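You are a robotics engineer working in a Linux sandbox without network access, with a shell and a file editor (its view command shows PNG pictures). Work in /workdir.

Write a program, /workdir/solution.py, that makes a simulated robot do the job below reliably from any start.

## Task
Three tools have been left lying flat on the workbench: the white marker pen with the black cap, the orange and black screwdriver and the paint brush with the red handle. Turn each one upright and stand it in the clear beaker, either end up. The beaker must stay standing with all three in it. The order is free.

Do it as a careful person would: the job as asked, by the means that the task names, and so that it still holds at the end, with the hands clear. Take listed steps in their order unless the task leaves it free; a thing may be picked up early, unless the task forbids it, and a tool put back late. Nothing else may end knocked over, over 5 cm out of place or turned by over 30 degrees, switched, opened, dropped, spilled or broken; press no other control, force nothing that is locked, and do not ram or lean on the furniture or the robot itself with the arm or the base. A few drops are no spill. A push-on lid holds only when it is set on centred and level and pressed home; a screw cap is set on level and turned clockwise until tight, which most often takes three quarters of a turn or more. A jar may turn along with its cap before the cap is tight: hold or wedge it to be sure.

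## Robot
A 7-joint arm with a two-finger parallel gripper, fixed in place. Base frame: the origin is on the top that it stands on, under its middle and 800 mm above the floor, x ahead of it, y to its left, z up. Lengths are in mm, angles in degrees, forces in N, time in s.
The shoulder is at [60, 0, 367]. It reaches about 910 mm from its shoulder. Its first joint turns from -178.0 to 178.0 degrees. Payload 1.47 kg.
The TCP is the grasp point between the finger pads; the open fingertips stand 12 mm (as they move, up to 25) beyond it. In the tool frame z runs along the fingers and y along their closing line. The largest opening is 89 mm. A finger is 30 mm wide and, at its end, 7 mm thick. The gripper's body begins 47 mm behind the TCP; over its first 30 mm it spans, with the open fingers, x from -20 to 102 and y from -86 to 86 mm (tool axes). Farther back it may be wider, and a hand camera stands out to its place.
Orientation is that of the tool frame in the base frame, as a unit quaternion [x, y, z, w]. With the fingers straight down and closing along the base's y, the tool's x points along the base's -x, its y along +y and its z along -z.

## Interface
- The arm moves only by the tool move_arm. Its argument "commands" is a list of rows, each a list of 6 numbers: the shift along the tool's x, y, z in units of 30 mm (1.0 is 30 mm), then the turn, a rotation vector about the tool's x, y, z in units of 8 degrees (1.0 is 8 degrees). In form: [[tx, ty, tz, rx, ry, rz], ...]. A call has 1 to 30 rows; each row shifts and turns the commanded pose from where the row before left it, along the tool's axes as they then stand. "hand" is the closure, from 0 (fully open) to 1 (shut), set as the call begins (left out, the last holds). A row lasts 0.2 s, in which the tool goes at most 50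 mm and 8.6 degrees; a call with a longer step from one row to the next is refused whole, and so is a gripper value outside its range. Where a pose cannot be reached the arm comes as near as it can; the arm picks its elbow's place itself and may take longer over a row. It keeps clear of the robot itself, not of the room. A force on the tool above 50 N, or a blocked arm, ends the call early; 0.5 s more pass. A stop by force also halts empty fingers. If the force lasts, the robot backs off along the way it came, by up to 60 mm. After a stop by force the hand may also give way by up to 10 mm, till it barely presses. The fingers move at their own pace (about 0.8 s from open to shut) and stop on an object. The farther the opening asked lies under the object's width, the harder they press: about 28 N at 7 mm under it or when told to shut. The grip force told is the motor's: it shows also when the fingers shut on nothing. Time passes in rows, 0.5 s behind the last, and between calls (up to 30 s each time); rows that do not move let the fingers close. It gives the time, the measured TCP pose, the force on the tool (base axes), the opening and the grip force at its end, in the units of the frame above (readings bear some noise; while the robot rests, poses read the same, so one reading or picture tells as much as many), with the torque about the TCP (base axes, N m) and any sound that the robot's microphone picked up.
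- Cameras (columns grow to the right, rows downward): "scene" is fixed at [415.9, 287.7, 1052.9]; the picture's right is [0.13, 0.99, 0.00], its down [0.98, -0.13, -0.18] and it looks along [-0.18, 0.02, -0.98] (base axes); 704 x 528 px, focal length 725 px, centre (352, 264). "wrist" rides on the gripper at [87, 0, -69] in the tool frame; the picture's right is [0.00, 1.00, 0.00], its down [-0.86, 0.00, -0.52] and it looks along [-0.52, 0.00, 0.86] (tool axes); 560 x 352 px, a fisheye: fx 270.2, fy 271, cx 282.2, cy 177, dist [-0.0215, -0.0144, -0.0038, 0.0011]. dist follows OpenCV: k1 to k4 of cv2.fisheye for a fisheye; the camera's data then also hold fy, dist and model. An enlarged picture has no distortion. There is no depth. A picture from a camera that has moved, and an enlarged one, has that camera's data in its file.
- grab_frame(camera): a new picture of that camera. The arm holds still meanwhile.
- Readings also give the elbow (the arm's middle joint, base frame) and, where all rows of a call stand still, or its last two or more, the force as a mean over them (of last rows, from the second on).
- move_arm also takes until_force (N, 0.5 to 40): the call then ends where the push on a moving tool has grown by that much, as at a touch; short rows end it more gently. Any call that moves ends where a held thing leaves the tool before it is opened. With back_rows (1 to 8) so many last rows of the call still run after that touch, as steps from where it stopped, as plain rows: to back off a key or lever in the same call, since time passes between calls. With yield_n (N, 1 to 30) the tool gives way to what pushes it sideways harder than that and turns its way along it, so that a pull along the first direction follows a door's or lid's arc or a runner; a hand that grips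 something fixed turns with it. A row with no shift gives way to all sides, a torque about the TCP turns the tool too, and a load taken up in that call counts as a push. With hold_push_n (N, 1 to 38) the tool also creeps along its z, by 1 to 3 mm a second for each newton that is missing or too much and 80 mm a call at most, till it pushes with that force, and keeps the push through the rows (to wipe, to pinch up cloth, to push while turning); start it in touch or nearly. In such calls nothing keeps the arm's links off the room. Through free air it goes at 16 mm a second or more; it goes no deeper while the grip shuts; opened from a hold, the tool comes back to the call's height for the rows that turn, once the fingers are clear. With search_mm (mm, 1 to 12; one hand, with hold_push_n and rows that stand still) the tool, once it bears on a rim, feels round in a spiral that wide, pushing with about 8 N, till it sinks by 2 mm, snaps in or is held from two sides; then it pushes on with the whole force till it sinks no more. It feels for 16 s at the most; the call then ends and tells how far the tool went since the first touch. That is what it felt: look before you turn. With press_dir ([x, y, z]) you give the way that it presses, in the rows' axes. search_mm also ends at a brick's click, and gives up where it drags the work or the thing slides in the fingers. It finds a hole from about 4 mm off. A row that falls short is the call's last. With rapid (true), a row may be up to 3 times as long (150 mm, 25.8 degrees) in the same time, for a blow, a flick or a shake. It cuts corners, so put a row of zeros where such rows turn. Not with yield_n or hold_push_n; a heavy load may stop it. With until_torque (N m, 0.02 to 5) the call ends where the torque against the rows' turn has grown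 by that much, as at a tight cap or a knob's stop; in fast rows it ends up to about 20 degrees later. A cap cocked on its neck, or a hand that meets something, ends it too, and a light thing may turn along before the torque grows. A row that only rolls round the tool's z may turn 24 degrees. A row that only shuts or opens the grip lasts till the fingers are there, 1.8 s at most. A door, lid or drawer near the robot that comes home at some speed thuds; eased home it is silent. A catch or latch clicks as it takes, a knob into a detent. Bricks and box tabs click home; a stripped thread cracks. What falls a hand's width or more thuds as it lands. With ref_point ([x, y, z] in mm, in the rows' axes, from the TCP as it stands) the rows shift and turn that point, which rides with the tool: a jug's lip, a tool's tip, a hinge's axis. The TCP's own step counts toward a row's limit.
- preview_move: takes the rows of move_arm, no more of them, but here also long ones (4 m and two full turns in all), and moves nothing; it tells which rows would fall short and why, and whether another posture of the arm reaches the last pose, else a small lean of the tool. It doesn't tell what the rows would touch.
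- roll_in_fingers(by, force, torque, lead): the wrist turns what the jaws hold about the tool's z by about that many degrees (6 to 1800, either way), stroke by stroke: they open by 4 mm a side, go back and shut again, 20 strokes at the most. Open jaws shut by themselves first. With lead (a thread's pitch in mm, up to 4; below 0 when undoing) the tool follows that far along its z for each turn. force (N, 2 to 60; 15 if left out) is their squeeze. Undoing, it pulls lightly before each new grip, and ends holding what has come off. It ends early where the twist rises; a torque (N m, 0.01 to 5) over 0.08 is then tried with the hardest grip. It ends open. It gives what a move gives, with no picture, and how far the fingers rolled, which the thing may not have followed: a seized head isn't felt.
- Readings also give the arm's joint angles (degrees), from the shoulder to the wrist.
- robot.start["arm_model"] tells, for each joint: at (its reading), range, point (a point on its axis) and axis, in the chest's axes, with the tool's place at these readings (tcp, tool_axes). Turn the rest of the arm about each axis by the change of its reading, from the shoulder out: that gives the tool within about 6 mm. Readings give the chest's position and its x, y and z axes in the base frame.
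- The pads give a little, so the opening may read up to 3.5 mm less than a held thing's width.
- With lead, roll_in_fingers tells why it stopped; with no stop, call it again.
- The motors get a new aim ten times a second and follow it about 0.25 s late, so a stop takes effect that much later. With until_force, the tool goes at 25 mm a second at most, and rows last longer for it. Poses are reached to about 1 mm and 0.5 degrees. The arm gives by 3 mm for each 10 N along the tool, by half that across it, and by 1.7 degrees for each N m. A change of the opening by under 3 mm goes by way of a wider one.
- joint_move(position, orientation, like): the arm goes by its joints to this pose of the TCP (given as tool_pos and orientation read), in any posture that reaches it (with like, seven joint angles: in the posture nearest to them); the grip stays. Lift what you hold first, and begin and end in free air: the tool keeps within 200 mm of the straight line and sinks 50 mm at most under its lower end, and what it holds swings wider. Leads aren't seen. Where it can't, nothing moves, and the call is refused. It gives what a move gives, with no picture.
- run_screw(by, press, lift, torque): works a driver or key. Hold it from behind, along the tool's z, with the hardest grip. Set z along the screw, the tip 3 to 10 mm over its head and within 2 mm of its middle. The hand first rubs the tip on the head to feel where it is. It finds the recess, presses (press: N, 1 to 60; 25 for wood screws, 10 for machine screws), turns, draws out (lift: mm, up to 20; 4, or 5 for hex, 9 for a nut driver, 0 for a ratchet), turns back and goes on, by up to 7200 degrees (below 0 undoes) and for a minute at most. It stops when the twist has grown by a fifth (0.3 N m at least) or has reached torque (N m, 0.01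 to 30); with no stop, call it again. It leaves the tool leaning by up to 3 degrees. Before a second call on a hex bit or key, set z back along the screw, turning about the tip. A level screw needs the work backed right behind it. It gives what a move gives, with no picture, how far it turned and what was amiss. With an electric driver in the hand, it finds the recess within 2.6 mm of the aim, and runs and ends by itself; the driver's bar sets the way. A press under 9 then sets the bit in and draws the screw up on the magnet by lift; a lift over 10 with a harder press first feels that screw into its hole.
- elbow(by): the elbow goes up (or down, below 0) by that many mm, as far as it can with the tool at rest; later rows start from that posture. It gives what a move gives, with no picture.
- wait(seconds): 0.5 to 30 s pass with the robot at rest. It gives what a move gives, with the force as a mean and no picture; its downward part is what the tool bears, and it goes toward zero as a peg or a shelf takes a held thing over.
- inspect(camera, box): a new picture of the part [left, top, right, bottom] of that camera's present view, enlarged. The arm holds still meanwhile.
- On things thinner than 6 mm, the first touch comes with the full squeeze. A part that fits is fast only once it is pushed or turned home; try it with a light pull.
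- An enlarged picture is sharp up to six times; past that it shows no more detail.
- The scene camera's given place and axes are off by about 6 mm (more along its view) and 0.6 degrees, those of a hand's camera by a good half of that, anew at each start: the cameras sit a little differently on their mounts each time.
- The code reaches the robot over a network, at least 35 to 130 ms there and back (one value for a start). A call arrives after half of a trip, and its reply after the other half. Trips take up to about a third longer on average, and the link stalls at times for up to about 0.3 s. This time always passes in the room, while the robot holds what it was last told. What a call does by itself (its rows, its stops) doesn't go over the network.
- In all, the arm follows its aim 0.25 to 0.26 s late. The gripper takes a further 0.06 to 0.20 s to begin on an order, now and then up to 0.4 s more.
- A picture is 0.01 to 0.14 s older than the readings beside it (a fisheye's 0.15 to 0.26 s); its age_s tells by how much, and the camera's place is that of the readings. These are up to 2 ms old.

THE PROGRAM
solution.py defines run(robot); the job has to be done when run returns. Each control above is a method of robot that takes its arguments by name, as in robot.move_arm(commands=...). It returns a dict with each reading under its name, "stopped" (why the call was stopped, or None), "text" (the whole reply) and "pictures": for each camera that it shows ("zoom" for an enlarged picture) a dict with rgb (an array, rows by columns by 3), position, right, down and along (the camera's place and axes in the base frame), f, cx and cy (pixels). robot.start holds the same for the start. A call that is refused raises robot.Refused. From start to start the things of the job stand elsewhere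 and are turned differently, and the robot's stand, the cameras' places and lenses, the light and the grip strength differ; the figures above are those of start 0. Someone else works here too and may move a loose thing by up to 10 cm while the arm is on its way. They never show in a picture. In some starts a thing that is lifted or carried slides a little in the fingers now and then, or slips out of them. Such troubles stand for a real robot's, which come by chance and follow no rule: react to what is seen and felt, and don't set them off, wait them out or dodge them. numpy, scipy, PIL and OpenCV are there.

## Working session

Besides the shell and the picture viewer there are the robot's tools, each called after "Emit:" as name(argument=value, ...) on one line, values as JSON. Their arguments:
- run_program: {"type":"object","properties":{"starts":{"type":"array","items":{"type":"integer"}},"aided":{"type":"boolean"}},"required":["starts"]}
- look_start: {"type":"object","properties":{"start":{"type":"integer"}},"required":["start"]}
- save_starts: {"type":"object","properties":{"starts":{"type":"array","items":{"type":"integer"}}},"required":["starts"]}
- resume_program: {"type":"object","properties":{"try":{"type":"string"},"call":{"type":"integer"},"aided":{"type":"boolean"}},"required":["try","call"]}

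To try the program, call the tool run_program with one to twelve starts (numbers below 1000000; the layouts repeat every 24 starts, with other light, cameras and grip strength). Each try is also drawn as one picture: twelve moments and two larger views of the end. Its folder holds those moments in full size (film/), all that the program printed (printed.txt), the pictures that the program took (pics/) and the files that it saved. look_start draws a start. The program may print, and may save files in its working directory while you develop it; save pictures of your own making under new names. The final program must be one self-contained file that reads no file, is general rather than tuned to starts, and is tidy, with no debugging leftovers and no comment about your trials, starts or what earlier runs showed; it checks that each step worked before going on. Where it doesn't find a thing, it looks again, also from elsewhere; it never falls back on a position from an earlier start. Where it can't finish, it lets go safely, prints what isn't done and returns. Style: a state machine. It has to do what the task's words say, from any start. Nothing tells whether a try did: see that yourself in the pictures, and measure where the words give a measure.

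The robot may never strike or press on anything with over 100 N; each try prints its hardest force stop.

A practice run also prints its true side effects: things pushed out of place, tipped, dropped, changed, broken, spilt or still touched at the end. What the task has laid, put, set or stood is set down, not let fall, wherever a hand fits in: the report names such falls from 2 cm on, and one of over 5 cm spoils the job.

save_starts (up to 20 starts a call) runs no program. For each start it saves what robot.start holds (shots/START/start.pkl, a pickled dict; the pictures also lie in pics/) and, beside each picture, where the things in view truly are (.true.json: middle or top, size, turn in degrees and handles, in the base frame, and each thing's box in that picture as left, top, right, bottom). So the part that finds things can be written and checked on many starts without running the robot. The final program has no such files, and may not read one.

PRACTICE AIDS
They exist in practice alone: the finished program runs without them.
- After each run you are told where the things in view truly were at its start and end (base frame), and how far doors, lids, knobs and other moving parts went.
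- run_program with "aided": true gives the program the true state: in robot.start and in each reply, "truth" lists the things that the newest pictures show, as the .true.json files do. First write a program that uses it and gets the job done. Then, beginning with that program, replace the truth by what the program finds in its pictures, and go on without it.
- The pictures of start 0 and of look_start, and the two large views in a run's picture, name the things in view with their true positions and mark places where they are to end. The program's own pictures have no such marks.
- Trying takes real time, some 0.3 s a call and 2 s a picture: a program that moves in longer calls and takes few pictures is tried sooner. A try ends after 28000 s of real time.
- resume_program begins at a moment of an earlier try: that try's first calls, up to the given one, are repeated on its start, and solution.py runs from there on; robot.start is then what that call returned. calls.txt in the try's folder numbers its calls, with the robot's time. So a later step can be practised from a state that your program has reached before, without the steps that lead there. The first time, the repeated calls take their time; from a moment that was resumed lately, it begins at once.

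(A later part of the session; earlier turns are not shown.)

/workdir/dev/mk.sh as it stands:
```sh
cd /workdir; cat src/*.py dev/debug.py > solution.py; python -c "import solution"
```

```bash
cd /workdir; cat src/40_plans.py src/45_beaker.py
```

```text
# ---------------------------------------------------------------- plans

# at: distance from the foot.  lean: of the wrist, along the tool and away from the camera.  roll: about the tool.
# flipped: the camera is on the side of the tool's top, not of its foot.
# skew: the fingers come down turned by so much, and turn the tool along with them as they close.
# drag: the tool is to be drawn along the bench, not lifted.
Grasp = namedtuple("Grasp", "at lean roll flipped skew drag", defaults=(0, False, 0, False))
LOOK_HEIGHT = 115.0


def grip_width(tool, at):
    return 2 * half_width(tool, at + np.linspace(-15, 15, 7)).max()


def open_width(tool, grasp):
    skew = np.radians(abs(grasp.skew))
    return (grip_width(tool, grasp.at) + 30 * np.sin(skew)) / np.cos(skew) + 18


def squared(pose, grasp):
    """A lying tool's pose once the fingers have closed on it."""
    return turned_about(pose, grasp.at, grasp.skew)


def pad_depth(tool, grasp):
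    """How far the pads' lowest corner can reach under the tool's axis and stay just off the bench."""
    roll, height = np.radians(abs(grasp.roll)), np.interp(grasp.at, (0, tool.length), tool.rest)
    return min((height - 1.3 - (open_width(tool, grasp) / 2 + 6) * np.sin(roll)) / np.cos(roll), 13.0)


def grasp_pose(tool, pose, grasp):
    """The hand's pose with the pads round a lying tool."""
    pose = squared(pose, grasp)
    direction = heading(bearing(pose.R[:, 0]) + 180 * grasp.flipped)
    roll = rotation(pose.R[:, 0] * grasp.roll)
    R = roll @ hand_axes(direction, grasp.lean)
    depth, slope = pad_depth(tool, grasp), np.tan(np.radians(grasp.lean)) + 1e-9
    ahead = np.clip(depth * (1 / slope - slope) / 2, -14, 14)
    corner = along(pose, grasp.at) + ahead * direction - depth * roll @ UP
    return Pose(corner - R @ [-15 * np.sign(slope), 0, finger_reach(grip_width(tool, grasp.at))], R)


def in_hand(tool, grasp):
    """A tool's pose in the hand's frame, as it is gripped."""
    pose = lying(tool, (0, 0), 0)
    return compose(inverse(grasp_pose(tool, pose, grasp)), Pose(pose.p, pose.R @ rotation([grasp.roll, 0, 0])))


def descent(tool, pose, grasp):
    """The poses by which the hand comes down to a grasp."""
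    hand = grasp_pose(tool, pose, grasp)
    way = way_up(hand, open_width(tool, grasp)) if grasp.drag else UP
    return [shifted(hand, height * way) for height in (LOOK_HEIGHT, 70, 30, 0)]


def rate_grasps(tool, poses, grasps, surroundings):
    """Joint margins and gaps, by pose and grasp."""
    plans = [descent(tool, pose, grasp) for pose in poses for grasp in grasps]
    opening = max(open_width(tool, grasp) for grasp in grasps)
    margin, gap = surroundings.rate(plans, opening, on_bench=True)
    return margin.reshape(len(poses), -1), gap.reshape(len(poses), -1)


def raising_grasps(tool, leans=(42,)):
    """The grasps from which a tool can be stood up, the best first."""
    grasps = [Grasp(tool.grip, lean, roll) for lean in leans for roll in (0, -4, 4, -8, 8)]
    return sorted((grasp for grasp in grasps if pad_depth(tool, grasp) > 4.5),
                  key=lambda grasp: abs(grasp.roll) / 2 - grasp.lean)


def plan_raising(tool, pose, surroundings, failed, leans=(42, 36), least_gap=12):
    """A grasp from which the tool can be stood up, with no place to bring it to first; or None."""
    grasps = raising_grasps(tool, leans)
    (margin,), (gap,) = rate_grasps(tool, [pose], grasps, surroundings)
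    easy = (margin > 4) & (gap > least_gap) & [grasp not in failed for grasp in grasps]
    return (grasps[np.argmax(easy)], None) if easy.any() else None


def free_spots(tool, surroundings, count=150):
    """Poses in which the tool would lie well clear on bare bench, the roomiest first."""
    bench = surroundings.bench
    middles = bench.grid[::6, ::6][bench.room[::6, ::6] > 40]
    distance = np.linalg.norm(middles - surroundings.kinematics.shoulder, axis=1)
    middles = middles[(distance > 300) & (distance < 680)]
    angles = np.arange(0, 360, 15.0)
    s = np.linspace(0, tool.length, 9)
    points = middles[:, None, None] + (s - tool.length / 2)[:, None] * heading(angles)[:, None]
    room = bench.look_up(bench.room, points)
    for x, y, radius, _ in surroundings.posts:
        room = np.minimum(room, np.hypot(points[..., 0] - x, points[..., 1] - y) - radius - 15)
    for centres, radii in surroundings.things:
        room = np.minimum(room, (np.linalg.norm(points[..., None, :2] - centres[:, :2], axis=-1) - radii).min(-1))
    room = (room - half_width(tool, s)).min(2)
    ranked = np.argsort(-room.ravel())[:int((room > 12).sum())]
    spread = ranked[np.unique((np.linspace(0, 1, count) ** 2 * (len(ranked) - 1)).astype(int))] if len(ranked) else []
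    return [(lying(tool, middles[i // len(angles)], angles[i % len(angles)]), room.flat[i]) for i in spread]


def plan_laying(tool, pose, grasps, merits, surroundings):
    """One of these grasps, and a place to which it can bring the tool to be stood up from there; or None."""
    spots = free_spots(tool, surroundings)
    if not grasps or not spots:
        return None
    places, room = zip(*spots)
    next_margin, next_gap = rate_grasps(tool, places, raising_grasps(tool), surroundings)
    ease = np.where((next_margin > 7) & (next_gap > 18),
                    np.minimum(next_margin, 20) / 2 + np.minimum(next_gap, 40) / 2, -np.inf).max(1)
    ease += np.minimum(room, 55) - [np.linalg.norm(along(place, tool.length / 2) - along(pose, tool.length / 2)) / 30
                                    + angle_between(place.R, pose.R) / 20 for place in places]
    good = [i for i in np.argsort(-ease)[:24] if np.isfinite(ease[i])]
    if not good:
        return None
    margin, gap = rate_grasps(tool, [places[i] for i in good], [g._replace(skew=0) for g in grasps], surroundings)
    total = np.where((margin > 3) & (gap > 12), ease[good][:, None] + merits, -np.inf)
    place, grasp = np.unravel_index(np.argmax(total), total.shape)
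    return (grasps[grasp], places[good[place]]) if np.isfinite(total.max()) else None


def easy_grasps(tool, pose, places, surroundings, failed, skews=(0,), drag=False):
    """The best grasps at these places along a lying tool, and their merits.

    The places are in order of preference. Grasps like those that have failed there come last.
    """
    grasps, merits = [], []
    for (rank, at), skew in product(enumerate(places), skews):
        choices = product((-25, -12, 0, 12, 25, 38, 50), (-21, -14, -7, 0, 7, 14, 21), (False, True))
        some = [Grasp(at, *choice, skew, drag) for choice in choices]
        some = [grasp for grasp in some if pad_depth(tool, grasp) > 3.5 and grasp not in failed]
        if skew and (grip_width(tool, at) > 33 or not surroundings.has_room(tool, squared(pose, some[0]))):
            continue
        (margin,), (gap,) = rate_grasps(tool, [pose], some, surroundings)
        cost = [max(grasp.lean / 6, -grasp.lean / 2) + grasp.roll ** 2 / 25 + abs(skew) / 3 + 6 * rank
                + 15 * sum((other.at, other.flipped) == (at, grasp.flipped) for other in failed) for grasp in some]
        ease = np.minimum(margin, 15) + np.minimum(gap, 20) - cost
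        grasps += some
        merits += list(np.where((margin > -2) & (gap > -3), ease, -np.inf))
    usable = [i for i in np.argsort(merits)[::-1][:16] if np.isfinite(merits[i])]
    return [grasps[i] for i in usable], [merits[i] for i in usable]


def plan_relaying(tool, pose, surroundings, failed, skews=(0,)):
    """A grasp and a new place for a tool that cannot be stood up from where it lies, or None."""
    return plan_laying(tool, pose, *easy_grasps(tool, pose, tool.balance, surroundings, failed, skews), surroundings)


def under_plate(tool, pose):
    """Whether the stand's plate would be in the way of lifting the tool."""
    centres, radii = tool_balls(tool, pose)
    return (from_plate(centres, 2) - radii).min() < 8


def plan_dragging(tool, pose, surroundings, failed):
    """A grasp and a place, clear of the plate and in easy reach, to which it can draw a tool; or None."""
    bench, (centres, radii) = surroundings.bench, tool_balls(tool, pose)
    shifts = (np.arange(30, 181, 25.0)[:, None, None] * heading(np.arange(0, 360, 15.0))).reshape(-1, 3)
    ends = centres + shifts[:, None]
    freed = (from_plate(ends, 2) - radii).min(1)
    good = (freed > 20) & (bench.look_up(bench.inland, ends).min(1) > 10)
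    shifts, freed = shifts[good], freed[good]
    places = (*tool.balance, tool.length - 45, tool.length - 20, 16.0)
    for grasp in easy_grasps(tool, pose, places, surroundings, failed, drag=True)[0] if good.any() else []:
        hand, load = grasp_pose(tool, pose, grasp), tool_balls(tool, in_hand(tool, grasp))
        plans = [[shifted(hand, share * shift) for share in (0.25, 0.5, 0.75, 1)] for shift in shifts]
        margin, gap = surroundings.rate(plans, open_width(tool, grasp), load, on_bench=True)
        reach = np.linalg.norm(hand.p + shifts - surroundings.kinematics.shoulder, axis=1)
        cost = np.linalg.norm(shifts, axis=1) / 10 + np.maximum(reach - 620, 0) / 4
        scores = np.where((margin > 0) & (gap > 0), np.minimum(gap, 20) + np.minimum(freed, 50) / 2 - cost, -np.inf)
        if np.isfinite(scores.max()):
            return grasp, shifted(pose, shifts[np.argmax(scores)])
    return None


def plan_picking(tool, pose, surroundings, failed):
    """A grasp for a lying tool, with the place to which it must be brought first (or None); or None."""
    if under_plate(tool, pose):
        return plan_dragging(tool, pose, surroundings, failed)
    return (len(failed) < 2 and plan_raising(tool, pose, surroundings, failed)
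            or plan_relaying(tool, pose, surroundings, failed)
            or plan_raising(tool, pose, surroundings, failed, (42, 36, 30), 0)
            or plan_relaying(tool, pose, surroundings, failed, (-35, -25, -15, 15, 25, 35))
            or plan_dragging(tool, pose, surroundings, failed))


def camera_at(point, angle, lean=CAMERA_LEAN):
    """The hand's pose with its camera at this point. With less lean, the view swings from down toward `angle`."""
    R = hand_axes(heading(angle), lean)
    return Pose(point - R @ CAMERA, R)


def vantage_points(shoulder, middle):
    """The hand's poses for a search round the angle `middle`: down on the bench, then slanting under the plate."""
    down = [(reach, turn, 420, CAMERA_LEAN) for reach, turn in
            ((480, 0), (640, 0), (560, -22), (430, -35), (560, 22), (430, 35))]
    slanting = [(430, turn, 210, -22) for turn in (25, 0, -25)]
    return [camera_at(shoulder + reach * heading(middle + turn) + height * UP, middle + turn + 180, lean)
            for reach, turn, height, lean in down + slanting]


def calibration_points(beaker, surroundings):
    """The hand's poses for views of the beaker under three headings, drawn in toward the arm where need be."""
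    middle, goals = bearing(beaker - surroundings.kinematics.shoulder), []
    for turn, lean in ((90, CAMERA_LEAN), (180, -10), (270, CAMERA_LEAN)):
        back = np.tan(np.radians(CAMERA_LEAN - lean)) * 170 * heading(middle + turn)
        goal = camera_at(beaker + (RIM_HEIGHT + 180) * UP - back, middle + turn, lean)
        nearer = [shifted(goal, -by * heading(middle)) for by in (0, 35, 70, 105)]
        goals += [pose for pose in nearer if surroundings.allows(pose)][:1]
    return goals


def watching(beaker, side):
    """The hand's pose for a view into the beaker from that side."""
    return camera_at(beaker + 205 * heading(side) + 280 * UP, side + 180, -15)


# ---------------------------------------------------------------- room in the beaker

def swept_section(tool, distance):
    """Half width and half thickness, where the part that goes into the beaker counts as thick as it gets."""
    thickest = np.where(distance < RIM_HEIGHT, 33.0, distance)
    return half_width(tool, thickest), half_width(tool, thickest, thickness=True)


def room_in_beaker(tool, poses, contents):
    """The gaps to the wall and the contents of a tool standing in these poses: the least, and that at the mouth."""
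    s = np.r_[np.linspace(8, 92, 6), np.arange(104, tool.length, 14.0)]
    width, radii = swept_section(tool, s)
    across = np.outer([-1, 1], width - radii)
    local = np.column_stack([np.tile(s, 2), across.ravel(), np.zeros(across.size)])
    centres, radii = poses.p[..., None, :] + local @ np.swapaxes(poses.R, -1, -2), np.tile(radii, 2)
    gaps = np.where(local[:, 0] < RIM_HEIGHT, BORE_RADIUS - np.linalg.norm(centres[..., :2], axis=-1), np.inf)
    for other, pose in contents.items():
        nearest = np.clip((centres - pose.p) @ pose.R[:, 0], 0, other.length)
        size = swept_section(other, nearest - 10)[0]
        gaps = np.minimum(gaps, np.linalg.norm(centres - along(pose, nearest), axis=-1) - size)
    gaps = gaps - radii
    return gaps.min(-1), gaps[..., np.abs(local[:, 0] - RIM_HEIGHT) < 20].min(-1)


def roomiest_line(tool, contents, side):
    """The line (x, y at the floor; x, y at the mouth) with most room for the tool, that room and the line's merit."""
    def rooms(lines):
        return room_in_beaker(tool, standing(lines[..., :2], lines[..., 2:], side), contents)

    def merit(lines, _=None):
        least, mouth = rooms(lines)
        return least + mouth / 2 - np.linalg.norm(lines[..., :2] - lines[..., 2:], axis=-1) / 20

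    line = climb(merit, np.tile(np.random.default_rng(0).uniform(-24, 24, (400, 2)), 2), 4.0)
    return line, rooms(line)[0], merit(line)


def ways_to_rest(tool, line, side, contents):
    """Ways (lists of lines) from the line of entry to a steady place at the wall that leaves room for the next tool."""
    mouth = line[2:]
    wall = BORE_RADIUS - swept_section(tool, np.array(50.0))[1] - 0.5

    def fits(place):
        return room_in_beaker(tool, standing(place[:2], place[2:], side), contents)[0] > 0

    if not contents:
        return [[np.tile(-(wall + 1) * heading(side)[:2], 2)]]
    if tool is not MARKER:
        return [[line]]
    ways = []
    for sense in (1, -1):
        way = [line]
        for turn in np.arange(0, 150, 4.0):
            place = (wall - 0.5) * heading(bearing(mouth) + sense * np.array([max(turn - 38, 0), turn]))[:, :2].ravel()
            if turn > 20 and not fits(place):
                break
            way.append(place)
        ways.append(way[::-1][::4][::-1])
    return ways


Insertion = namedtuple("Insertion", "side line way room")
ALL_SIDES = np.arange(0, 360, 15.0)


def hand_for(line, side, beaker, held, height=0.0):
    """The hand's pose with the held tool on this line, drawn up along it by `height`."""
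    pose = standing(line[:2], line[2:], side)
    return compose(Pose(beaker + along(pose, height), pose.R), inverse(held))


def plan_insertion(tool, held, beaker, contents, surroundings, sides):
    """The side, line and way to rest that suit both the beaker's contents and the arm, or None.

    The hand never reaches across a tool that already stands in the beaker.
    """
    entries = [roomiest_line(tool, contents, side) for side in (sides if tool is BRUSH else sides[:1])]
    options, plans, scores = [], [], []
    for side, (line, room, merit) in zip(sides, cycle(entries)):
        if any((along(pose, other.grip)[:2] - line[2:]) @ heading(side)[:2] > 10 for other, pose in contents.items()):
            continue
        for way in ways_to_rest(tool, line, side, contents):
            rest = hand_for(way[-1], side, beaker, held)
            options.append(Insertion(side, line, way, room))
            plans.append([hand_for(line, side, beaker, held, height) for height in (110, 55, 0)]
                         + [rest, shifted(rest, 80 * heading(side))])
            inland = surroundings.bench.look_up(surroundings.bench.inland, beaker + 75 * heading(side))
            scores.append(3 * merit + len(way) / 2 + min(inland, 50) / (20 if contents else 6))
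    if not options:
        return None
    margin, gap = surroundings.rate(plans, grip_width(tool, tool.grip) + 8)
    scores += np.minimum(margin, 25) / 3 + np.minimum(gap, 8) + np.minimum(gap, 25) / 6
    outside = [shifted(plan[0], 100 * heading(option.side)) for plan, option in zip(plans, options)]
    scores += 4 * (surroundings.kinematics.solve(stacked(outside))[1] > 0)    # the arm has some reach to spare
    if not contents:    # the later tools come from about the same side, and lower
        around = [[shifted(hand_for(np.zeros(4), side + by, beaker, held), -10 * UP) for by in (-45, -20, 0, 20, 45)]
                  for side in sides]
        later_margin, later_gap = surroundings.rate(around, 30)
        scores += np.clip(later_margin, -20, 25) / 2 + np.minimum(later_gap, 12) / 2
    scores = np.where((margin > 2) & (gap > -4), scores, -np.inf)
    return options[np.argmax(scores)] if np.isfinite(scores.max()) else None


def plan_waiting(side, held, beaker, opening, surroundings):
    """The hand's pose with the held tool upright beside the beaker, where the wrist camera sees both."""
    spots = np.array([out * heading(side) + by * heading(side + 90)
                      for out, by in ((75, -62), (75, 62), (30, -85), (30, 85))])
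    goals = [hand_for(np.tile(spot[:2], 2), side, beaker, held, 108) for spot in spots]
    margin, gap = surroundings.rate([[goal] for goal in goals], opening)
    inland = surroundings.bench.look_up(surroundings.bench.inland, beaker + spots)
    return goals[np.argmax(np.minimum(margin, 12) + np.minimum(gap, 20) + np.minimum(inland, 80) / 4 - [0, 0, 15, 15])]


def plan_taking_out(tool, pose, held, beaker, surroundings):
    """The side from which the hand can take hold of a standing tool, and the hand's pose for that; or None."""
    line = np.r_[pose.p[:2], at_mouth(pose)]
    sides = bearing(pose.R[:, 2]) + np.arange(0, 360, 180 if tool is BRUSH else 15)
    plans = [[shifted(hand_for(line, side, beaker, held), by * heading(side)) for by in (80, 30)]
             + [hand_for(line, side, beaker, held, height) for height in (0, 55, 115)] for side in sides]
    margin, gap = surroundings.rate(plans, open_width(tool, raising_grasps(tool)[0]))
    scores = np.where((margin > 2) & (gap > -7), np.minimum(margin, 25) / 3 + np.minimum(gap, 8), -np.inf)
    side = sides[np.argmax(scores)]
    return (side, hand_for(line, side, beaker, held)) if np.isfinite(scores.max()) else None
```

```bash
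cd /workdir; cat src/50_job.py
```

```text
# ---------------------------------------------------------------- the job

class Unsure(Exception):
    """The wrist camera does not show how the tool sits in the fingers."""


class Job:
    """The state machine. Each state is a method that returns the next state, or None at the end."""
    MOST_PICKS = 16    # for each tool
    MOST_STEPS = 400

    def __init__(self, robot):
        self.robot, self.arm, self.eyes = robot, Arm(robot), Eyes(robot)
        self.overview = View(robot.start["pictures"]["scene"])
        self.bench = self.beaker = None
        self.lying, self.stood = {}, {}    # poses: on the bench, and about the beaker's centre
        self.unseen = set()                # tools that should be in the beaker but did not show there
        self.mistaken = []                 # (tool, pose) where a closer look showed no such tool
        self.failed = []                   # (tool, pose, grasp) that have been begun but have not got hold
        self.given_up = {}
        self.picks, self.misses = Counter(), Counter()
        self.picked_from = {}
        self.tool = self.grasp = self.place = self.insertion = None
        self.held = None                   # the pose of the tool in the hand's frame, while it is held
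        self.way_out = None                # the hand's pose over the beaker, while the held tool is in it
        self.side = 0.0                    # the side of the beaker from which the last tool went in

    def run(self):
        state, steps = self.survey, 0
        while state is not None:
            steps += 1
            if steps == self.MOST_STEPS:
                state = self.give_up
            try:
                state = state()
            except Dropped:
                print(f"The {self.tool.name} has slipped out of the fingers.")
                state = self.after_drop
            except Unsure:
                print(f"The {self.tool.name} does not sit in the fingers as it should.")
                state = self.after_slide
            except (Blocked, self.robot.Refused, ValueError, LookupError) as trouble:
                print(f"The step '{state.__name__}' has failed: {trouble}")
                self.misses["block"] += 1
                state = (self.after_block if self.misses["block"] < 10 else
                         self.give_up if self.misses["block"] < 13 else self.report)

    # -------- what is where

    def wanted(self):
        return [tool for tool in TOOLS if tool not in self.stood and tool not in self.given_up]

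    def contents(self, without=None):
        """Spheres that cover the tools in the beaker."""
        return [tool_balls(tool, shifted(pose, self.beaker))
                for tool, pose in self.stood.items() if tool is not without]

    def surroundings(self, without=None):
        things = [tool_balls(tool, pose) for tool, pose in self.lying.items() if tool is not without]
        return Surroundings(self.arm.kinematics, self.bench, self.beaker, things + self.contents(without))

    def look(self, size=350):
        """A steady, enlarged view from the wrist. The held tool's pose in the hand is taken from it."""
        self.arm.rest()
        view, hand = self.eyes.wrist(size), self.arm.pose
        blockers = [hand_in_view(hand, self.arm.opening)]
        if self.held is not None:
            gripped = compose(hand, in_hand(self.tool, self.grasp))
            last = compose(hand, self.held)
            pose, quality = find_held(view.behind(self.contents()), self.tool, gripped, last, self.grasp.at)
            if quality < (LIKELY if displacement(self.tool, last, pose) < 12 else SURE):
                raise Unsure
            self.held = compose(inverse(hand), pose)
            blockers.append(tool_balls(self.tool, pose))
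        return view.behind(blockers)

    def views_from(self, goals, size=350):
        """Goes to each of these poses that the empty hand can get to, and looks from there."""
        for goal in goals:
            around = self.surroundings()
            if around.allows(goal):
                try:
                    self.arm.travel(goal, around, FULL_OPENING)
                except OutOfReach:
                    continue
                yield self.look(size)

    def spot_beaker(self, view, reach, enough=FAIR):
        """The beaker's centre in this view: where it was last, or else within reach of there; or None."""
        contents = [tool_balls(tool, pose) for tool, pose in self.stood.items()]
        fits = find_beaker(view, view.aim() if self.beaker is None else self.beaker, reach, contents)
        if self.beaker is not None:
            centre, quality = fit_beaker([view], self.beaker, (8, 4, 2), contents)
            fits.append((centre, quality + LIKELY - enough))
        centre, quality = max(fits, key=lambda fit: fit[1], default=(None, 0))
        return centre if quality > LIKELY else None

    def spot_lying(self, view, tool, reach, skip=()):
        """A lying tool's pose in this view: where it was last, or else within reach of there; or None."""
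        last = self.lying.get(tool)
        same, sameness = (None, 0) if last is None else fit_lying(view, tool, last, (10, 5, 2))
        if sameness > SURE:
            return same
        middle = view.aim() if last is None else along(last, tool.length / 2)
        for pose, quality in find_lying(view, tool, middle, reach):
            if quality > SURE and all(displacement(tool, pose, place) > 20 for other, place in skip if other is tool):
                return pose
        return same if sameness > LIKELY and displacement(tool, last, same) < 9 else None

    def note_lying(self, tool, pose):
        if pose is None:
            self.lying.pop(tool, None)
        else:
            self.lying[tool] = pose
            self.stood.pop(tool, None)
            self.unseen.discard(tool)

    def spot_contents(self, views):
        """Brings the poses of the tools in the beaker up to date, the last one first. Gives those not seen."""
        unseen = set()
        for tool, expected in reversed(list(self.stood.items())):
            pose, quality = find_standing([view.behind(self.contents(without=tool)) for view in views],
                                          tool, self.beaker, expected)
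            if quality > LIKELY:
                self.stood[tool] = pose
            else:
                unseen.add(tool)
        return unseen

    def map_bench(self, view):
        known = [tool_balls(tool, pose) for tool, pose in self.lying.items()] + self.contents()
        known += [] if self.beaker is None else [beaker_balls(self.beaker)]
        self.bench = BenchMap(view, known, self.bench)

    def close(self):
        """Closes the fingers. Tells whether they have stopped at the tool's width."""
        self.arm.set_fingers(0)
        if -4 < self.arm.opening - grip_width(self.tool, self.grasp.at) < 5:
            self.grasp = self.grasp._replace(skew=0)
            self.arm.least_width, self.held = 0.6 * self.arm.opening, in_hand(self.tool, self.grasp)
        return self.held is not None

    def park(self, least_turn=0):
        """Folds the arm away to the side where it hides least of the bench from the scene camera."""
        kinematics, around, middle = self.arm.kinematics, self.surroundings(), self.overview.aim()
        spots = (middle + np.arange(30, 301, 30.0)[:, None, None] * heading(np.arange(0, 360, 10.0))).reshape(-1, 3)
        angles = bearing(middle - kinematics.shoulder) + np.arange(-50, 51, 5)
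        q = np.array([[angle, -22, 0, 132, 0, 70, 0] for angle in angles])
        seen = np.array([self.overview.behind([kinematics.body(one)]).sees(spots).sum() for one in q])
        turn = np.abs(angles - self.arm.posture[0])
        q = q[np.argmax(np.where(around.clearance(q, FULL_OPENING) > 25, seen - turn / 30 - 500 * (turn < least_turn),
                                 -np.inf))]
        hand = kinematics.forward(q[None])[0]
        goal = Pose(hand.p[0], hand.R[0])
        if self.bench is None and self.arm.pose.p[2] > 300:
            self.arm.swing(goal, q)
        else:
            self.arm.travel(goal, around)

    # -------- states: finding things

    def survey(self):
        """Looks over the bench with the scene camera."""
        self.park(least_turn=50 * (self.misses["survey"] % 2))
        view = self.eyes.scene()
        beaker = self.spot_beaker(view, 500 if self.beaker is None else 160)
        if beaker is None and self.unseen == set(self.stood):
            self.beaker, self.stood, self.unseen = None, {}, set()
        elif beaker is not None and (self.beaker is None or np.linalg.norm(beaker - self.beaker) > 8):
            self.beaker = beaker
        for tool in self.wanted() + list(self.unseen):
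            self.note_lying(tool, self.spot_lying(view, tool, 500, self.mistaken))
        self.map_bench(view.behind([self.arm.kinematics.body(self.arm.posture)]))
        if self.beaker is None or any(tool not in self.lying for tool in self.wanted()):
            self.misses["survey"] += 1
            return self.survey if self.misses["survey"] % 2 else self.search
        self.misses["survey"] = 0
        return self.check if self.stood else self.choose

    def search(self):
        """Looks for what is missing with the wrist camera, from several places over the bench."""
        shoulder = self.arm.kinematics.shoulder
        missing = [tool for tool in self.wanted() + list(self.unseen) if tool not in self.lying]
        for view in self.views_from(vantage_points(shoulder, bearing(self.overview.aim() - shoulder))):
            if self.beaker is None:
                self.beaker = self.spot_beaker(view, 300)
            for tool in missing:
                self.note_lying(tool, self.spot_lying(view, tool, 300))
            missing = [tool for tool in missing if tool not in self.lying]
            if not missing and self.beaker is not None:
                break
        self.map_bench(self.bench.view)
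        for tool in self.wanted():
            if self.beaker is None or tool not in self.lying:
                self.given_up[tool] = "the beaker was not found" if self.beaker is None else "it was not found"
        return self.check if self.stood else self.choose

    def calibrate(self):
        """Looks at the beaker from several headings, which shows how both cameras sit."""
        self.misses["calibrate"] += 1
        views, centres = [], []
        for view in self.views_from(calibration_points(self.beaker, self.surroundings())):
            centre = self.spot_beaker(view, 140)
            if centre is not None:
                if views and np.linalg.norm(centre - self.beaker) > 20:    # it has been moved
                    views = []
                    break
                views.append(view)
                centres.append(centre)
                self.beaker = centre
        centre = self.eyes.calibrate(views, centres) if len(views) > 1 else None
        if centre is None:
            return self.survey
        self.beaker = centre
        self.park()
        seen_at = self.spot_beaker(self.eyes.scene(), 40)
        if seen_at is not None and np.linalg.norm(centre - seen_at) < 35:
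            self.eyes.scene_shift += centre - seen_at
        return self.survey

    # -------- states: picking up

    def choose(self):
        """Picks the next tool and its grasp: to stand it up from where it lies, or first to lay it elsewhere."""
        if self.wanted() and self.eyes.wrist_correction is None and self.misses["calibrate"] < 4:
            return self.calibrate
        for tool in self.wanted():
            if self.picks[tool] >= self.MOST_PICKS:
                self.given_up[tool] = "too many attempts failed"
                continue
            around, pose = self.surroundings(without=tool), self.lying[tool]
            if self.stood and self.misses["room"] < 4:
                held = in_hand(tool, raising_grasps(tool)[0])
                plan = plan_insertion(tool, held, self.beaker, self.stood, around, ALL_SIDES)
                if plan is None or plan.room < tool.least_room:
                    self.misses["room"] += 1
                    return self.take_out
            failed = [grasp for other, place, grasp in self.failed
                      if other is tool and displacement(tool, place, pose) < 10]
            plan = plan_picking(tool, pose, around, failed)
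            if plan is not None:
                self.tool, (self.grasp, self.place) = tool, plan
                return self.approach
        self.given_up.update({tool: "the hand cannot get at it" for tool in self.wanted()})
        return self.start_over if self.given_up and not self.misses["round"] else self.finish

    def approach(self):
        """Looks at the tool from just above, and comes down round it."""
        tool, grasp, expected = self.tool, self.grasp, self.lying[self.tool]
        self.picks[tool] += 1
        self.misses["block"] = 0
        self.failed.append((tool, expected, grasp))
        self.arm.travel(descent(tool, expected, grasp)[0], self.surroundings(), open_width(tool, grasp))
        pose = self.spot_lying(self.look(), tool, 130)
        if pose is None:
            self.mistaken.append((tool, self.lying.pop(tool)))
            return self.survey
        self.lying[tool] = pose
        if displacement(tool, expected, pose) > 9 or under_plate(tool, pose) and not grasp.drag:
            return self.choose
        _, halfway, _, hand = descent(tool, pose, grasp)
        self.arm.follow([halfway])
        touched = self.arm.follow([shifted(hand, 2 * UP)], 5, touch=6)
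        if not touched:
            self.lying[tool] = self.spot_lying(self.look(), tool, 110) or pose
        if touched or displacement(tool, pose, self.lying[tool]) > 6:
            self.arm.rise(LOOK_HEIGHT)
            return self.survey
        return self.grip

    def grip(self):
        """Closes the fingers, makes sure of the tool's width and lifts it."""
        tool, grasp, pose = self.tool, self.grasp, self.lying[self.tool]
        hand, self.picked_from[tool] = grasp_pose(tool, pose, grasp), pose
        self.arm.settle(hand)
        if not self.close():
            return self.let_go
        del self.lying[tool], self.failed[-1]
        if grasp.drag:
            return self.drag
        self.arm.follow([shifted(hand, 12 * UP)], 6)
        self.arm.follow([shifted(hand, 80 * UP)], 18)
        if self.place is not None:
            return self.lay_down
        self.look()
        return self.carry

    def drag(self):
        """Draws the tool along the bench to where it can be lifted."""
        hand = grasp_pose(self.tool, self.place, self.grasp)
        self.arm.follow([shifted(self.arm.pose, 3 * UP), shifted(hand, 3 * UP), shifted(hand, UP)], 6)
        self.lying[self.tool] = self.place
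        return self.let_go

    def lay_down(self):
        """Lays the held tool in its new place."""
        hand = grasp_pose(self.tool, self.place, self.grasp)
        load = tool_balls(self.tool, self.held)
        self.arm.travel(shifted(hand, 80 * UP), self.surroundings(), load=load, step=30, turn=6)
        self.arm.follow([shifted(hand, 45 * UP)], 15)
        if not self.arm.follow([shifted(hand, 8 * UP)], 5, touch=7):
            self.arm.follow([shifted(hand, -UP)], 2, touch=4)
        self.lying[self.tool] = self.place
        return self.let_go

    def put_back(self):
        """Finds a place on the bench for the held tool, for a new try from there."""
        origin = self.picked_from[self.tool]
        _, self.place = plan_laying(self.tool, origin, [self.grasp], [0], self.surroundings()) or (None, origin)
        return self.lay_down

    def let_go(self):
        """Opens the fingers on the bench and goes up."""
        self.held = None
        self.arm.set_fingers(open_width(self.tool, self.grasp))
        self.arm.rise(25, 8)
        self.arm.rise(95)
        return self.survey

    # -------- states: standing a tool in the beaker

    def carry(self):
        """Turns the tool upright beside the beaker and looks at both."""
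        tool, around = self.tool, self.surroundings()
        plan = plan_insertion(tool, self.held, self.beaker, self.stood, around, ALL_SIDES)
        if plan is None:
            return self.put_back
        goal = plan_waiting(plan.side, self.held, self.beaker, self.arm.opening, around)
        self.arm.travel(goal, around, load=tool_balls(tool, self.held), step=30, turn=6)
        beaker = self.spot_beaker(self.look(), 130)
        if beaker is None:
            return self.put_back
        moved, self.beaker = np.linalg.norm(beaker - self.beaker), beaker
        if moved > 15:
            return self.put_back if self.stood else self.carry_again
        sides = plan.side + np.arange(-30, 31, 7.5)
        self.insertion = plan_insertion(tool, self.held, beaker, self.stood, self.surroundings(), sides)
        return self.carry_again if self.insertion is None else self.aim

    def carry_again(self):
        """Tries the same once more, but not for ever."""
        self.misses[self.tool] += 1
        return self.carry if self.misses[self.tool] % 3 else self.put_back

    def on_line(self, height):
        """The hand's pose with the tool on its line of entry, its foot this high above the beaker's floor."""
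        return hand_for(self.insertion.line, self.insertion.side, self.beaker, self.held, height)

    def aim(self):
        """Brings the tool over the beaker's mouth and makes sure that the beaker is still there."""
        self.arm.follow([shifted(self.on_line(112), 45 * heading(self.insertion.side)), self.on_line(112)], 12, 4)
        beaker = self.spot_beaker(self.look(), 130, FAINT)
        if beaker is None or np.linalg.norm(beaker - self.beaker) > 6:
            return self.carry_again
        self.beaker = (2 * self.beaker + beaker) / 3
        self.side, self.way_out = self.insertion.side, self.on_line(125)
        self.arm.settle(self.on_line(102))
        return self.insert

    def insert(self):
        """Lowers the tool along its line, by feel, until it is just above the beaker's floor."""
        for height, step in ((72, 2.0), (6, 3.5)):
            goal = self.on_line(height)
            if self.arm.follow([goal], step, touch=2.5) and self.arm.follow([goal], 1.5, touch=2.5):
                break
        before = self.held
        beaker = self.spot_beaker(self.look(), 130, FAINT)
        if displacement(self.tool, before, self.held) < 6:    # the look through the glass is the less exact one
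            self.held = before
        pose = compose(self.arm.pose, self.held)
        if beaker is None or np.linalg.norm(at_mouth(pose) - beaker[:2]) > BORE_RADIUS or pose.p[2] > FLOOR_HEIGHT + 14:
            print(f"The {self.tool.name} has not reached the beaker's floor.")
            return self.withdraw
        self.beaker = beaker
        return self.release

    def withdraw(self):
        """Draws the tool out of the beaker by the way that it went in, and away from it."""
        above, self.way_out = self.way_out, None
        self.arm.follow([above], 6, 2)
        self.arm.follow([shifted(above, 60 * heading(self.side))], 15)
        return self.put_back

    def release(self):
        """Moves the tool to where it is to stay, sets it on the floor and lets go of it."""
        tool, side, way = self.tool, self.side, self.insertion.way
        height = compose(self.arm.pose, self.held).p[2] - FLOOR_HEIGHT + 3
        self.arm.follow([shifted(self.arm.pose, 3 * UP)]
                        + [hand_for(line, side, self.beaker, self.held, height) for line in way], 3, 1.5)
        self.arm.follow([hand_for(way[-1], side, self.beaker, self.held, -5)], 1.0, touch=2)
        self.stood[tool] = shifted(compose(self.arm.pose, self.held), -self.beaker)
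        return self.draw_back

    def draw_back(self):
        """Opens the fingers and draws them back from the standing tool."""
        self.held, self.way_out, self.misses["check"] = None, None, 0
        self.arm.set_fingers(grip_width(self.tool, self.tool.grip) + (22 if self.tool is BRUSH else 10))
        self.arm.follow([shifted(self.arm.pose, 35 * heading(self.side) + 6 * UP)], 6)
        self.arm.follow([shifted(self.arm.pose, 55 * heading(self.side) + 15 * UP)], 20)
        return self.survey

    def take_out(self):
        """Takes hold of the tool that went in last, because it stands in the way of the next one."""
        tool = list(self.stood)[-1]
        self.tool, self.grasp = tool, raising_grasps(tool)[0]
        held = in_hand(tool, self.grasp)
        plan = plan_taking_out(tool, self.stood[tool], held, self.beaker, self.surroundings(without=tool))
        if plan is None or tool in self.unseen:
            return self.choose
        self.side, hand = plan
        self.arm.travel(shifted(hand, 80 * heading(self.side)), self.surroundings(), open_width(tool, self.grasp))
        self.arm.follow([shifted(hand, 35 * heading(self.side))], 15)
        if self.arm.follow([hand], 4, touch=3) or not self.close():
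            return self.draw_back
        self.way_out = shifted(hand, 125 * self.stood.pop(tool).R[:, 0])
        self.arm.follow([shifted(self.arm.pose, 8 * UP)], 4)
        self.look()
        return self.withdraw

    def check(self):
        """Looks into the beaker from two sides or more, till all that should be in it has shown."""
        views, self.unseen = [], set(self.stood)
        goals = (watching(self.beaker, self.side + turn) for turn in (-40, 40, -100, 100, 0, -70, 70, 180))
        for view in self.views_from(goals, 250):
            beaker = self.spot_beaker(view, 130)
            if beaker is None:
                continue
            views = views + [view] if np.linalg.norm(beaker - self.beaker) < 8 else [view]
            self.beaker = fit_beaker(views, beaker, (3, 2), [tool_balls(*item) for item in self.stood.items()])[0]
            if len(views) > 1:
                self.unseen = self.spot_contents(views)
                if not self.unseen or len(views) > 3:
                    break
        self.misses["check"] = self.misses["check"] + 1 if self.unseen else 0
        return {1: self.survey, 2: self.search}.get(self.misses["check"], self.choose)

    # -------- states: trouble, and the end

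    def after_drop(self):
        """Takes the empty hand away. A tool lost upright near the beaker may have fallen into it."""
        pose, self.held, self.way_out = compose(self.arm.pose, self.held), None, None
        self.arm.follow([shifted(self.arm.pose, 3 * UP)], opening=open_width(self.tool, self.grasp), touch=10)
        if pose.R[2, 0] < 0.8 or np.linalg.norm((pose.p - self.beaker)[:2]) > 70:
            return self.after_block
        self.side = bearing(pose.R[:, 2])
        self.stood[self.tool] = standing(np.zeros(2), np.zeros(2), self.side)
        self.unseen.add(self.tool)
        return self.draw_back

    def after_slide(self):
        """A tool in the beaker may have slid far down in the fingers, so it is to be drawn out farther."""
        if self.way_out is not None:
            self.way_out = shifted(self.way_out, (self.tool.length - self.grasp.at) * UP)
        return self.after_block

    def after_block(self):
        """Goes up, clear of whatever was in the way."""
        self.arm.rest()
        if self.way_out is not None:
            return self.withdraw
        if self.held is not None and self.grasp.drag:
            return self.let_go
        lowest = self.arm.pose.p[2] if self.held is None else compose(self.arm.pose, self.held).p[2]
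        self.arm.rise(np.clip(150 - lowest, 25, 130), 10)
        return self.survey if self.held is None else self.put_back

    def start_over(self):
        """Gives what was given up a second chance, now that the other tools are out of the way."""
        self.misses["round"] += 1
        self.given_up, self.mistaken, self.failed = {}, [], []
        return self.survey

    def give_up(self):
        """Lays down what is still in the hand, right below it."""
        self.misses["round"] += 1
        self.given_up.update({tool: "too much went wrong" for tool in self.wanted()})
        if self.held is None:
            return self.finish
        below = lying(self.tool, self.arm.pose.p, bearing(self.arm.pose.R[:, 1]) - 90 + 180 * self.grasp.flipped)
        hand = grasp_pose(self.tool, below, self.grasp)
        self.arm.follow([Pose(self.arm.pose.p, hand.R)], 15, 4)
        self.arm.follow([hand], 5, touch=6)
        return self.let_go

    def finish(self):
        self.park()
        return self.report

    def report(self):
        for tool in TOOLS:
            if tool in self.unseen:
                print(f"The {tool.name} was put in the beaker, but the last look did not show it there.")
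            elif tool not in self.stood:
                print(f"Not done: the {tool.name} is not in the beaker; {self.given_up.get(tool, 'the arm is stuck')}.")


def run(robot):
    Job(robot).run()
```

```bash
cd /workdir; cat dev/debug.py; cat dev/summ.py; cat dev/lastzoom.py
```

```text
# ================= development wrapper =================
import pickle as _pk, time as _time
np.set_printoptions(linewidth=200,suppress=True,precision=1)
_TN={'screwdriver':'cross screwdriver','marker pen':'marker pen','paint brush':'grease brush'}
_LOG=[]; _S={'truth':None,'n':0,'job':None}
import os as _os
_K=int(_os.getcwd().split('start')[-1]) if 'start' in _os.getcwd() else 0
_DROP={1200:[('screwdriver','carry',1)],1201:[('marker pen','carry',1)],1202:[('paint brush','carry',1)],
 1203:[('screwdriver','aim',1)],1204:[('marker pen','aim',1)],1205:[('paint brush','aim',1)],
 1206:[('screwdriver','insert',1),('marker pen','insert',1)],1207:[('marker pen','carry',.5),('paint brush','carry',.5)]}.get(_K,[])
class _Spy:
    def __init__(s,robot): s._r=robot; s.start=robot.start; s.Refused=robot.Refused
    def __getattr__(s,name):
        f=getattr(s._r,name)
        def call(**kw):
            job=_S['job']
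            if name=='move_arm' and _DROP and _ST[-1]==_DROP[0][1] and job.tool.name==_DROP[0][0] and job.held is not None:
                rows=kw['commands']; k=max(1,int(len(rows)*_DROP.pop(0)[2])); _P('      FORCED DROP')
                f(**dict(kw,commands=rows[:k])); f(commands=[[0]*6]*4,hand=max(0,1-(job.arm.opening+14)/89))
                kw=dict(commands=[[0]*6]*5,hand=1.0)
            r=f(**kw); _S['n']+=1
            if r.get('truth') is not None: _S['truth']=r['truth']
            if 'out of reach, approached as far as the arm can' in r: _P('      [short]',r['out of reach, approached as far as the arm can'][:110])
            if r.get('stopped'): _P('      [stop] #%d'%_S['n'],name,r['stopped'][:60] if 'as much as' in r['stopped'] else r['stopped'],'F',r.get('force'),'z',r['tool_pos'][2],'w',r['gripper_width'])
            if 'hear' in r.get('text','') or 'sound' in r.get('text',''): _P('      [sound]',[l for l in r['text'].split('\n') if 'sound' in l or 'hear' in l])
            for p in r.get('pictures',{}).values(): p['truth']=r.get('truth'); p['n']=_S['n']
            return r
        return call
_F=[]
def _P(*a):
    if not _F: _F.append(open('trace.txt','w'))
    print(*a,file=_F[0],flush=True)
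_print=print
def print(*a,**k):
    _print(*a,**k)
    if 'file' not in k: _P('!!!!',*a)
def _true(view,name):
    return next((a for a in view.picture.get('truth') or [] if a['name']==name),None)
def _terr(view,tool,pose):
    t=_true(view,_TN[tool.name])
    if t is None: return ''
    c=along(pose,{MARKER:75.5,SCREWDRIVER:104,BRUSH:114}[tool]); tilt=np.degrees(np.arcsin(np.clip(pose.R[2,0],-1,1)))
    return 'err %s tilt %.1f (true %s)'%(c-np.array(t['centre']),tilt,t['tilt']-90 if tool is MARKER else t['tilt'])
def _slim(v): return dict(picture={k:x for k,x in v.picture.items() if k!='rgb'},camera=tuple(v.camera),blockers=v.blockers)
_ST=[]
def _wrap_state(name):
    f=getattr(Job,name)
    def g(self):
        _ST.append(name)
        _P('%5.0f #%d == %s'%(self.arm.reading['t'],_S['n'],name), self.tool.name if self.tool else '', (tuple(self.grasp),'DRAG' if self.grasp.drag else 'RELAY' if self.place is not None else '') if name=='approach' else 'line %s rest %s'%(self.insertion.line,self.insertion.way[-1]) if name=='aim' else '')
        return f(self)
    g.__name__=name; setattr(Job,name,g)
for _n in 'survey search calibrate choose approach grip drag lay_down put_back let_go carry carry_again aim insert withdraw release draw_back take_out check after_drop after_slide after_block start_over give_up finish report'.split():
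    if hasattr(Job,_n): _wrap_state(_n)
_Q=[]
def _keep(name):
    f=globals()[name]
    def g(*a,**k):
        r=f(*a,**k); _Q.append(r[1]); return r
    globals()[name]=g
_keep('fit_lying'); _keep('fit_beaker')
def _qs():
    s='q %.2f/%d last %.2f'%(max(_Q) if _Q else -1,len(_Q),_Q[-1] if _Q else -1); _Q.clear(); return s
_sb=Job.spot_beaker
def _spot_beaker(self,view,*a):
    _Q.clear(); prior=self.beaker; r=_sb(self,view,*a); t=_true(view,'lab beaker')
    _P('      beaker',r if r is None else r[:2],_qs(),'' if t is None or r is None else 'err %s'%(r[:2]-t['centre'][:2]-2*heading(float(t['yaw']))[:2]))
    _LOG.append(dict(kind='beaker',views=[_slim(view)],prior=prior,result=r,stood={t.name:tuple(p) for t,p in self.stood.items()})); return r
Job.spot_beaker=_spot_beaker
_sl=Job.spot_lying
def _spot_lying(self,view,tool,*a):
    _Q.clear(); prior=self.lying.get(tool); r=_sl(self,view,tool,*a)
    _P('      lying',tool.name,None if r is None else (r.p[:2],round(float(bearing(r.R[:,0])))),_qs(),'' if r is None else _terr(view,tool,r))
    _LOG.append(dict(kind='lying',tool=tool.name,views=[_slim(view)],prior=prior and tuple(prior),result=r and tuple(r))); return r
Job.spot_lying=_spot_lying
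_fh=find_held
def find_held(view,tool,gripped,prior,grip):
    pose,q=_fh(view,tool,gripped,prior,grip); d=compose(inverse(gripped),pose)
    _P('      held q %.2f'%q,'foot moved',d.p,'turn',Rotation.from_matrix(d.R).as_rotvec(degrees=True),_terr(view,tool,pose))
    _LOG.append(dict(kind='held',tool=tool.name,views=[_slim(view)],gripped=tuple(gripped),prior=tuple(prior),result=tuple(pose),grip=grip)); return pose,q
_pi=plan_insertion
def plan_insertion(tool,held,beaker,contents,sur,sides):
    r=_pi(tool,held,beaker,contents,sur,sides); _P('      plan',tool.name,None if r is None else 'side %.0f room %.1f'%(r.side,r.room)); return r
_rt=Surroundings.route
def _route(self,start,goal,opening,load=None):
    w=_rt(self,start,goal,opening,load)
    if w is None: _LOG.append(dict(kind='route',views=[],start=start,goal=goal,opening=opening,load=load,things=self.things,posts=self.posts))
    elif load is not None:
        c=np.array([p.p+p.R@load[0].mean(0) for p in w]); _P('      route: top %.0f'%c[:,2].max(),'inland %.0f'%self.bench.look_up(self.bench.inland,c).min(),'turn',np.abs(goal-start).max().round())
    return w
Surroundings.route=_route
_fs=find_standing
def find_standing(views,tool,beaker,expected):
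    pose,q=_fs(views,tool,beaker,expected)
    _P('      standing',tool.name,'q %.2f'%q,'foot',pose.p,'mouth',at_mouth(pose),'was',expected.p[:2],at_mouth(expected),_terr(views[-1],tool,shifted(pose,beaker)))
    _LOG.append(dict(kind='standing',tool=tool.name,views=[_slim(v) for v in views],beaker=beaker,prior=tuple(expected),result=tuple(pose))); return pose,q
_bm=BenchMap.__init__
def _bench(self,view,known,earlier=None):
    _bm(self,view,known,earlier); _LOG.append(dict(kind='bench',views=[_slim(view)],known=known))
BenchMap.__init__=_bench
_ec=Eyes.calibrate
def _calibrate(self,views,centres):
    r=_ec(self,views,centres); t=_true(views[-1],'lab beaker')
    _P('      calibrated',r,None if r is None else (self.wrist_correction.p,np.round(Rotation.from_matrix(self.wrist_correction.R).as_rotvec(degrees=True),2).tolist()),'' if t is None or r is None else 'err %s'%(r[:2]-t['centre'][:2]-2*heading(float(t['yaw']))[:2]))
    _LOG.append(dict(kind='calibrate',views=[_slim(v) for v in views],centres=centres,result=r)); return r
Eyes.calibrate=_calibrate
_PRE={'on':1300<=_K<1400,'phase':'new','n':0,'rng':np.random.default_rng(_K)}
_ch=Job.choose
def _new_target(self):
    rng=_PRE['rng']; tool=SCREWDRIVER; S=self.surroundings(without=tool); M=self.bench
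    for _ in range(20000):
        p0=_PRE.setdefault('p0',self.lying[tool])
        pose=lying(tool,along(p0,102)+rng.uniform(50,100)*heading(rng.uniform(0,360)),bearing(p0.R[:,0])+rng.uniform(-10,10)); c,r=tool_balls(tool,pose)
        n=(from_plate(c,2)-r<8).sum()
        if n<(6 if _<3000 else 2) or (np.linalg.norm((c-self.beaker)[:,:2],axis=1)-r-33).min()<0: continue
        if M.look_up(M.inland,c[1:8]).min()<-15 or np.linalg.norm(c[:,:2],axis=1).min()<105 or (M.look_up(M.to_clutter,c)-r).min()<5: continue
        plan=plan_dragging(tool,pose,S,[])
        if plan is None: _P('      no plan for',along(pose,102),bearing(pose.R[:,0])); continue
        return pose,plan,n
def _choose(self):
    tool=SCREWDRIVER
    if not _PRE['on'] or self.eyes.wrist_correction is None: return _ch(self)
    if _PRE['phase']=='recover':
        if tool in self.given_up: _print('RECOVER FAILED',self.given_up[tool]); return None
        if under_plate(tool,self.lying[tool]):
            r=_ch(self)
            if self.tool is not tool or r!=self.approach: _print('RECOVER: NO PLAN'); return None
            return r
        _print('RECOVERED after',_S['n']-_PRE['t'],'calls'); _PRE['phase']='new'
    if _PRE['phase']=='new':
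        _PRE['n']+=1
        if _PRE['n']>4: return None
        _PRE['target'],_PRE['plan'],n=_new_target(self); _PRE['phase']='bring'; self.picks.clear(); self.mistaken=[]; self.failed=[]
        _print('PRELUDE balls under',n,along(_PRE['target'],102)[:2],round(float(bearing(_PRE['target'].R[:,0]))))
    grasp,place=_PRE['plan']; p0=self.lying[tool]; S=self.surroundings(without=tool); self.tool=tool
    if displacement(tool,p0,place)<14:
        self.grasp,self.place=grasp,_PRE['target']; _PRE['phase']='push'; return self.approach
    if under_plate(tool,p0): return _ch(self)
    gs,ms=easy_grasps(tool,p0,tool.balance,S,[]); (m,),(g,)=rate_grasps(tool,[place],gs,S); ok=np.flatnonzero((m>0)&(g>0))
    if not len(ok): _print('  cannot bring'); _PRE['phase']='new'; _PRE['n']-=1; return self.choose
    self.grasp,self.place=gs[ok[0]],place; _PRE['phase']='bring'
    return self.approach
_choose.__name__='choose'; Job.choose=_choose
_lg=Job.let_go
def _let_go(self):
    pushed=_PRE['on'] and _PRE['phase']=='push' and self.held is not None
    r=_lg(self)
    if pushed:
        self.lying.pop(self.tool,None); _PRE['phase']='recover'; _P('      PRELUDE done')
        sh=self.arm.kinematics.shoulder
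        for goal in vantage_points(sh,bearing(self.overview.aim()-sh))[-3:]:
            if self.surroundings().allows(goal):
                self.arm.travel(goal,self.surroundings(),FULL_OPENING); self.spot_lying(self.look(),SCREWDRIVER,300)
        _PRE['t']=_S['n']
    return r
_let_go.__name__='let_go'; Job.let_go=_let_go
_pp=plan_picking; _SK=set()
def plan_picking(tool,pose,sur,failed):
    if 1416<=_K<1428 and tool not in _SK:
        k=[35,-35,25,-25][_K%4]; plan=plan_relaying(tool,pose,sur,failed,(k,)) or plan_relaying(tool,pose,sur,failed,(-k,))
        _P('      FORCED SKEW',plan and plan[0])
        if plan: return plan
    return _pp(tool,pose,sur,failed)
_cl=Job.close
def _close(self):
    g=self.grasp; r=_cl(self)
    if g.skew: _SK.add(self.tool); _P('      closed skew',g,r,'width',self.arm.opening,'expected',grip_width(self.tool,g.at))
    return r
Job.close=_close
def run(robot):
    _S['job']=Job(_Spy(robot))
    try: _S['job'].run()
    finally:
        _pk.dump(_LOG,open('log.pkl','wb')); _print(dict(Counter(_ST)),_S['n'],'calls')
import sys,glob,re
from collections import Counter
for r in sorted(sum((glob.glob(f'/workdir/runs/{a}_*') for a in sys.argv[1:]),[])):
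    T=open(r+'/trace.txt').read()
    c=Counter(re.findall(r'== (\w+)',T))
    odd={k:v for k,v in c.items() if k in 'search put_back carry_again withdraw take_out after_drop after_block give_up'.split()}
    f=lambda pat:[float(x) for x in re.findall(pat,T)]
    print(r.split('/')[-1],'cal',c['calibrate'],'appr',c['approach'],'grip',c['grip'],'lay',c['lay_down'],odd,'| inland',min(f(r'inland (-?\d+)') or [0]),'top',max(f(r'top (\d+)') or [0]),'heldq',min(f(r'held q ([\d.]+)') or [0]),'standq',min(f(r'standing .*? q ([\d.]+)') or [0]),'room',f(r'plan paint brush side -?\d+ room (-?[\d.]+)')[-1:], 'None:',len(re.findall(r'beaker None',T)),len(re.findall(r'lying [a-z ]+ None',T)))
import sys,glob
from PIL import Image,ImageDraw
rs=sorted(glob.glob(f'/workdir/runs/{sys.argv[1]}_*'))
S=420; C=4 if len(rs)>6 else 3
out=Image.new('RGB',(C*S,S*((len(rs)+C-1)//C)))
for i,r in enumerate(rs):
    f=sorted(glob.glob(r+'/pics/*_zoom.png'))[-1]
    im=Image.open(f).convert('RGB').resize((S,S),Image.LANCZOS)
    ImageDraw.Draw(im).text((2,2),r.split('start')[-1],fill=(255,0,0)); out.paste(im,(i%C*S,i//C*S))
out.save('/workdir/dev/lastzoom.png')
```

```bash
cd /workdir; rm -rf /tmp/src_029; cp -r src /tmp/src_029; sh dev/mk.sh
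```

```text
(no output)
```

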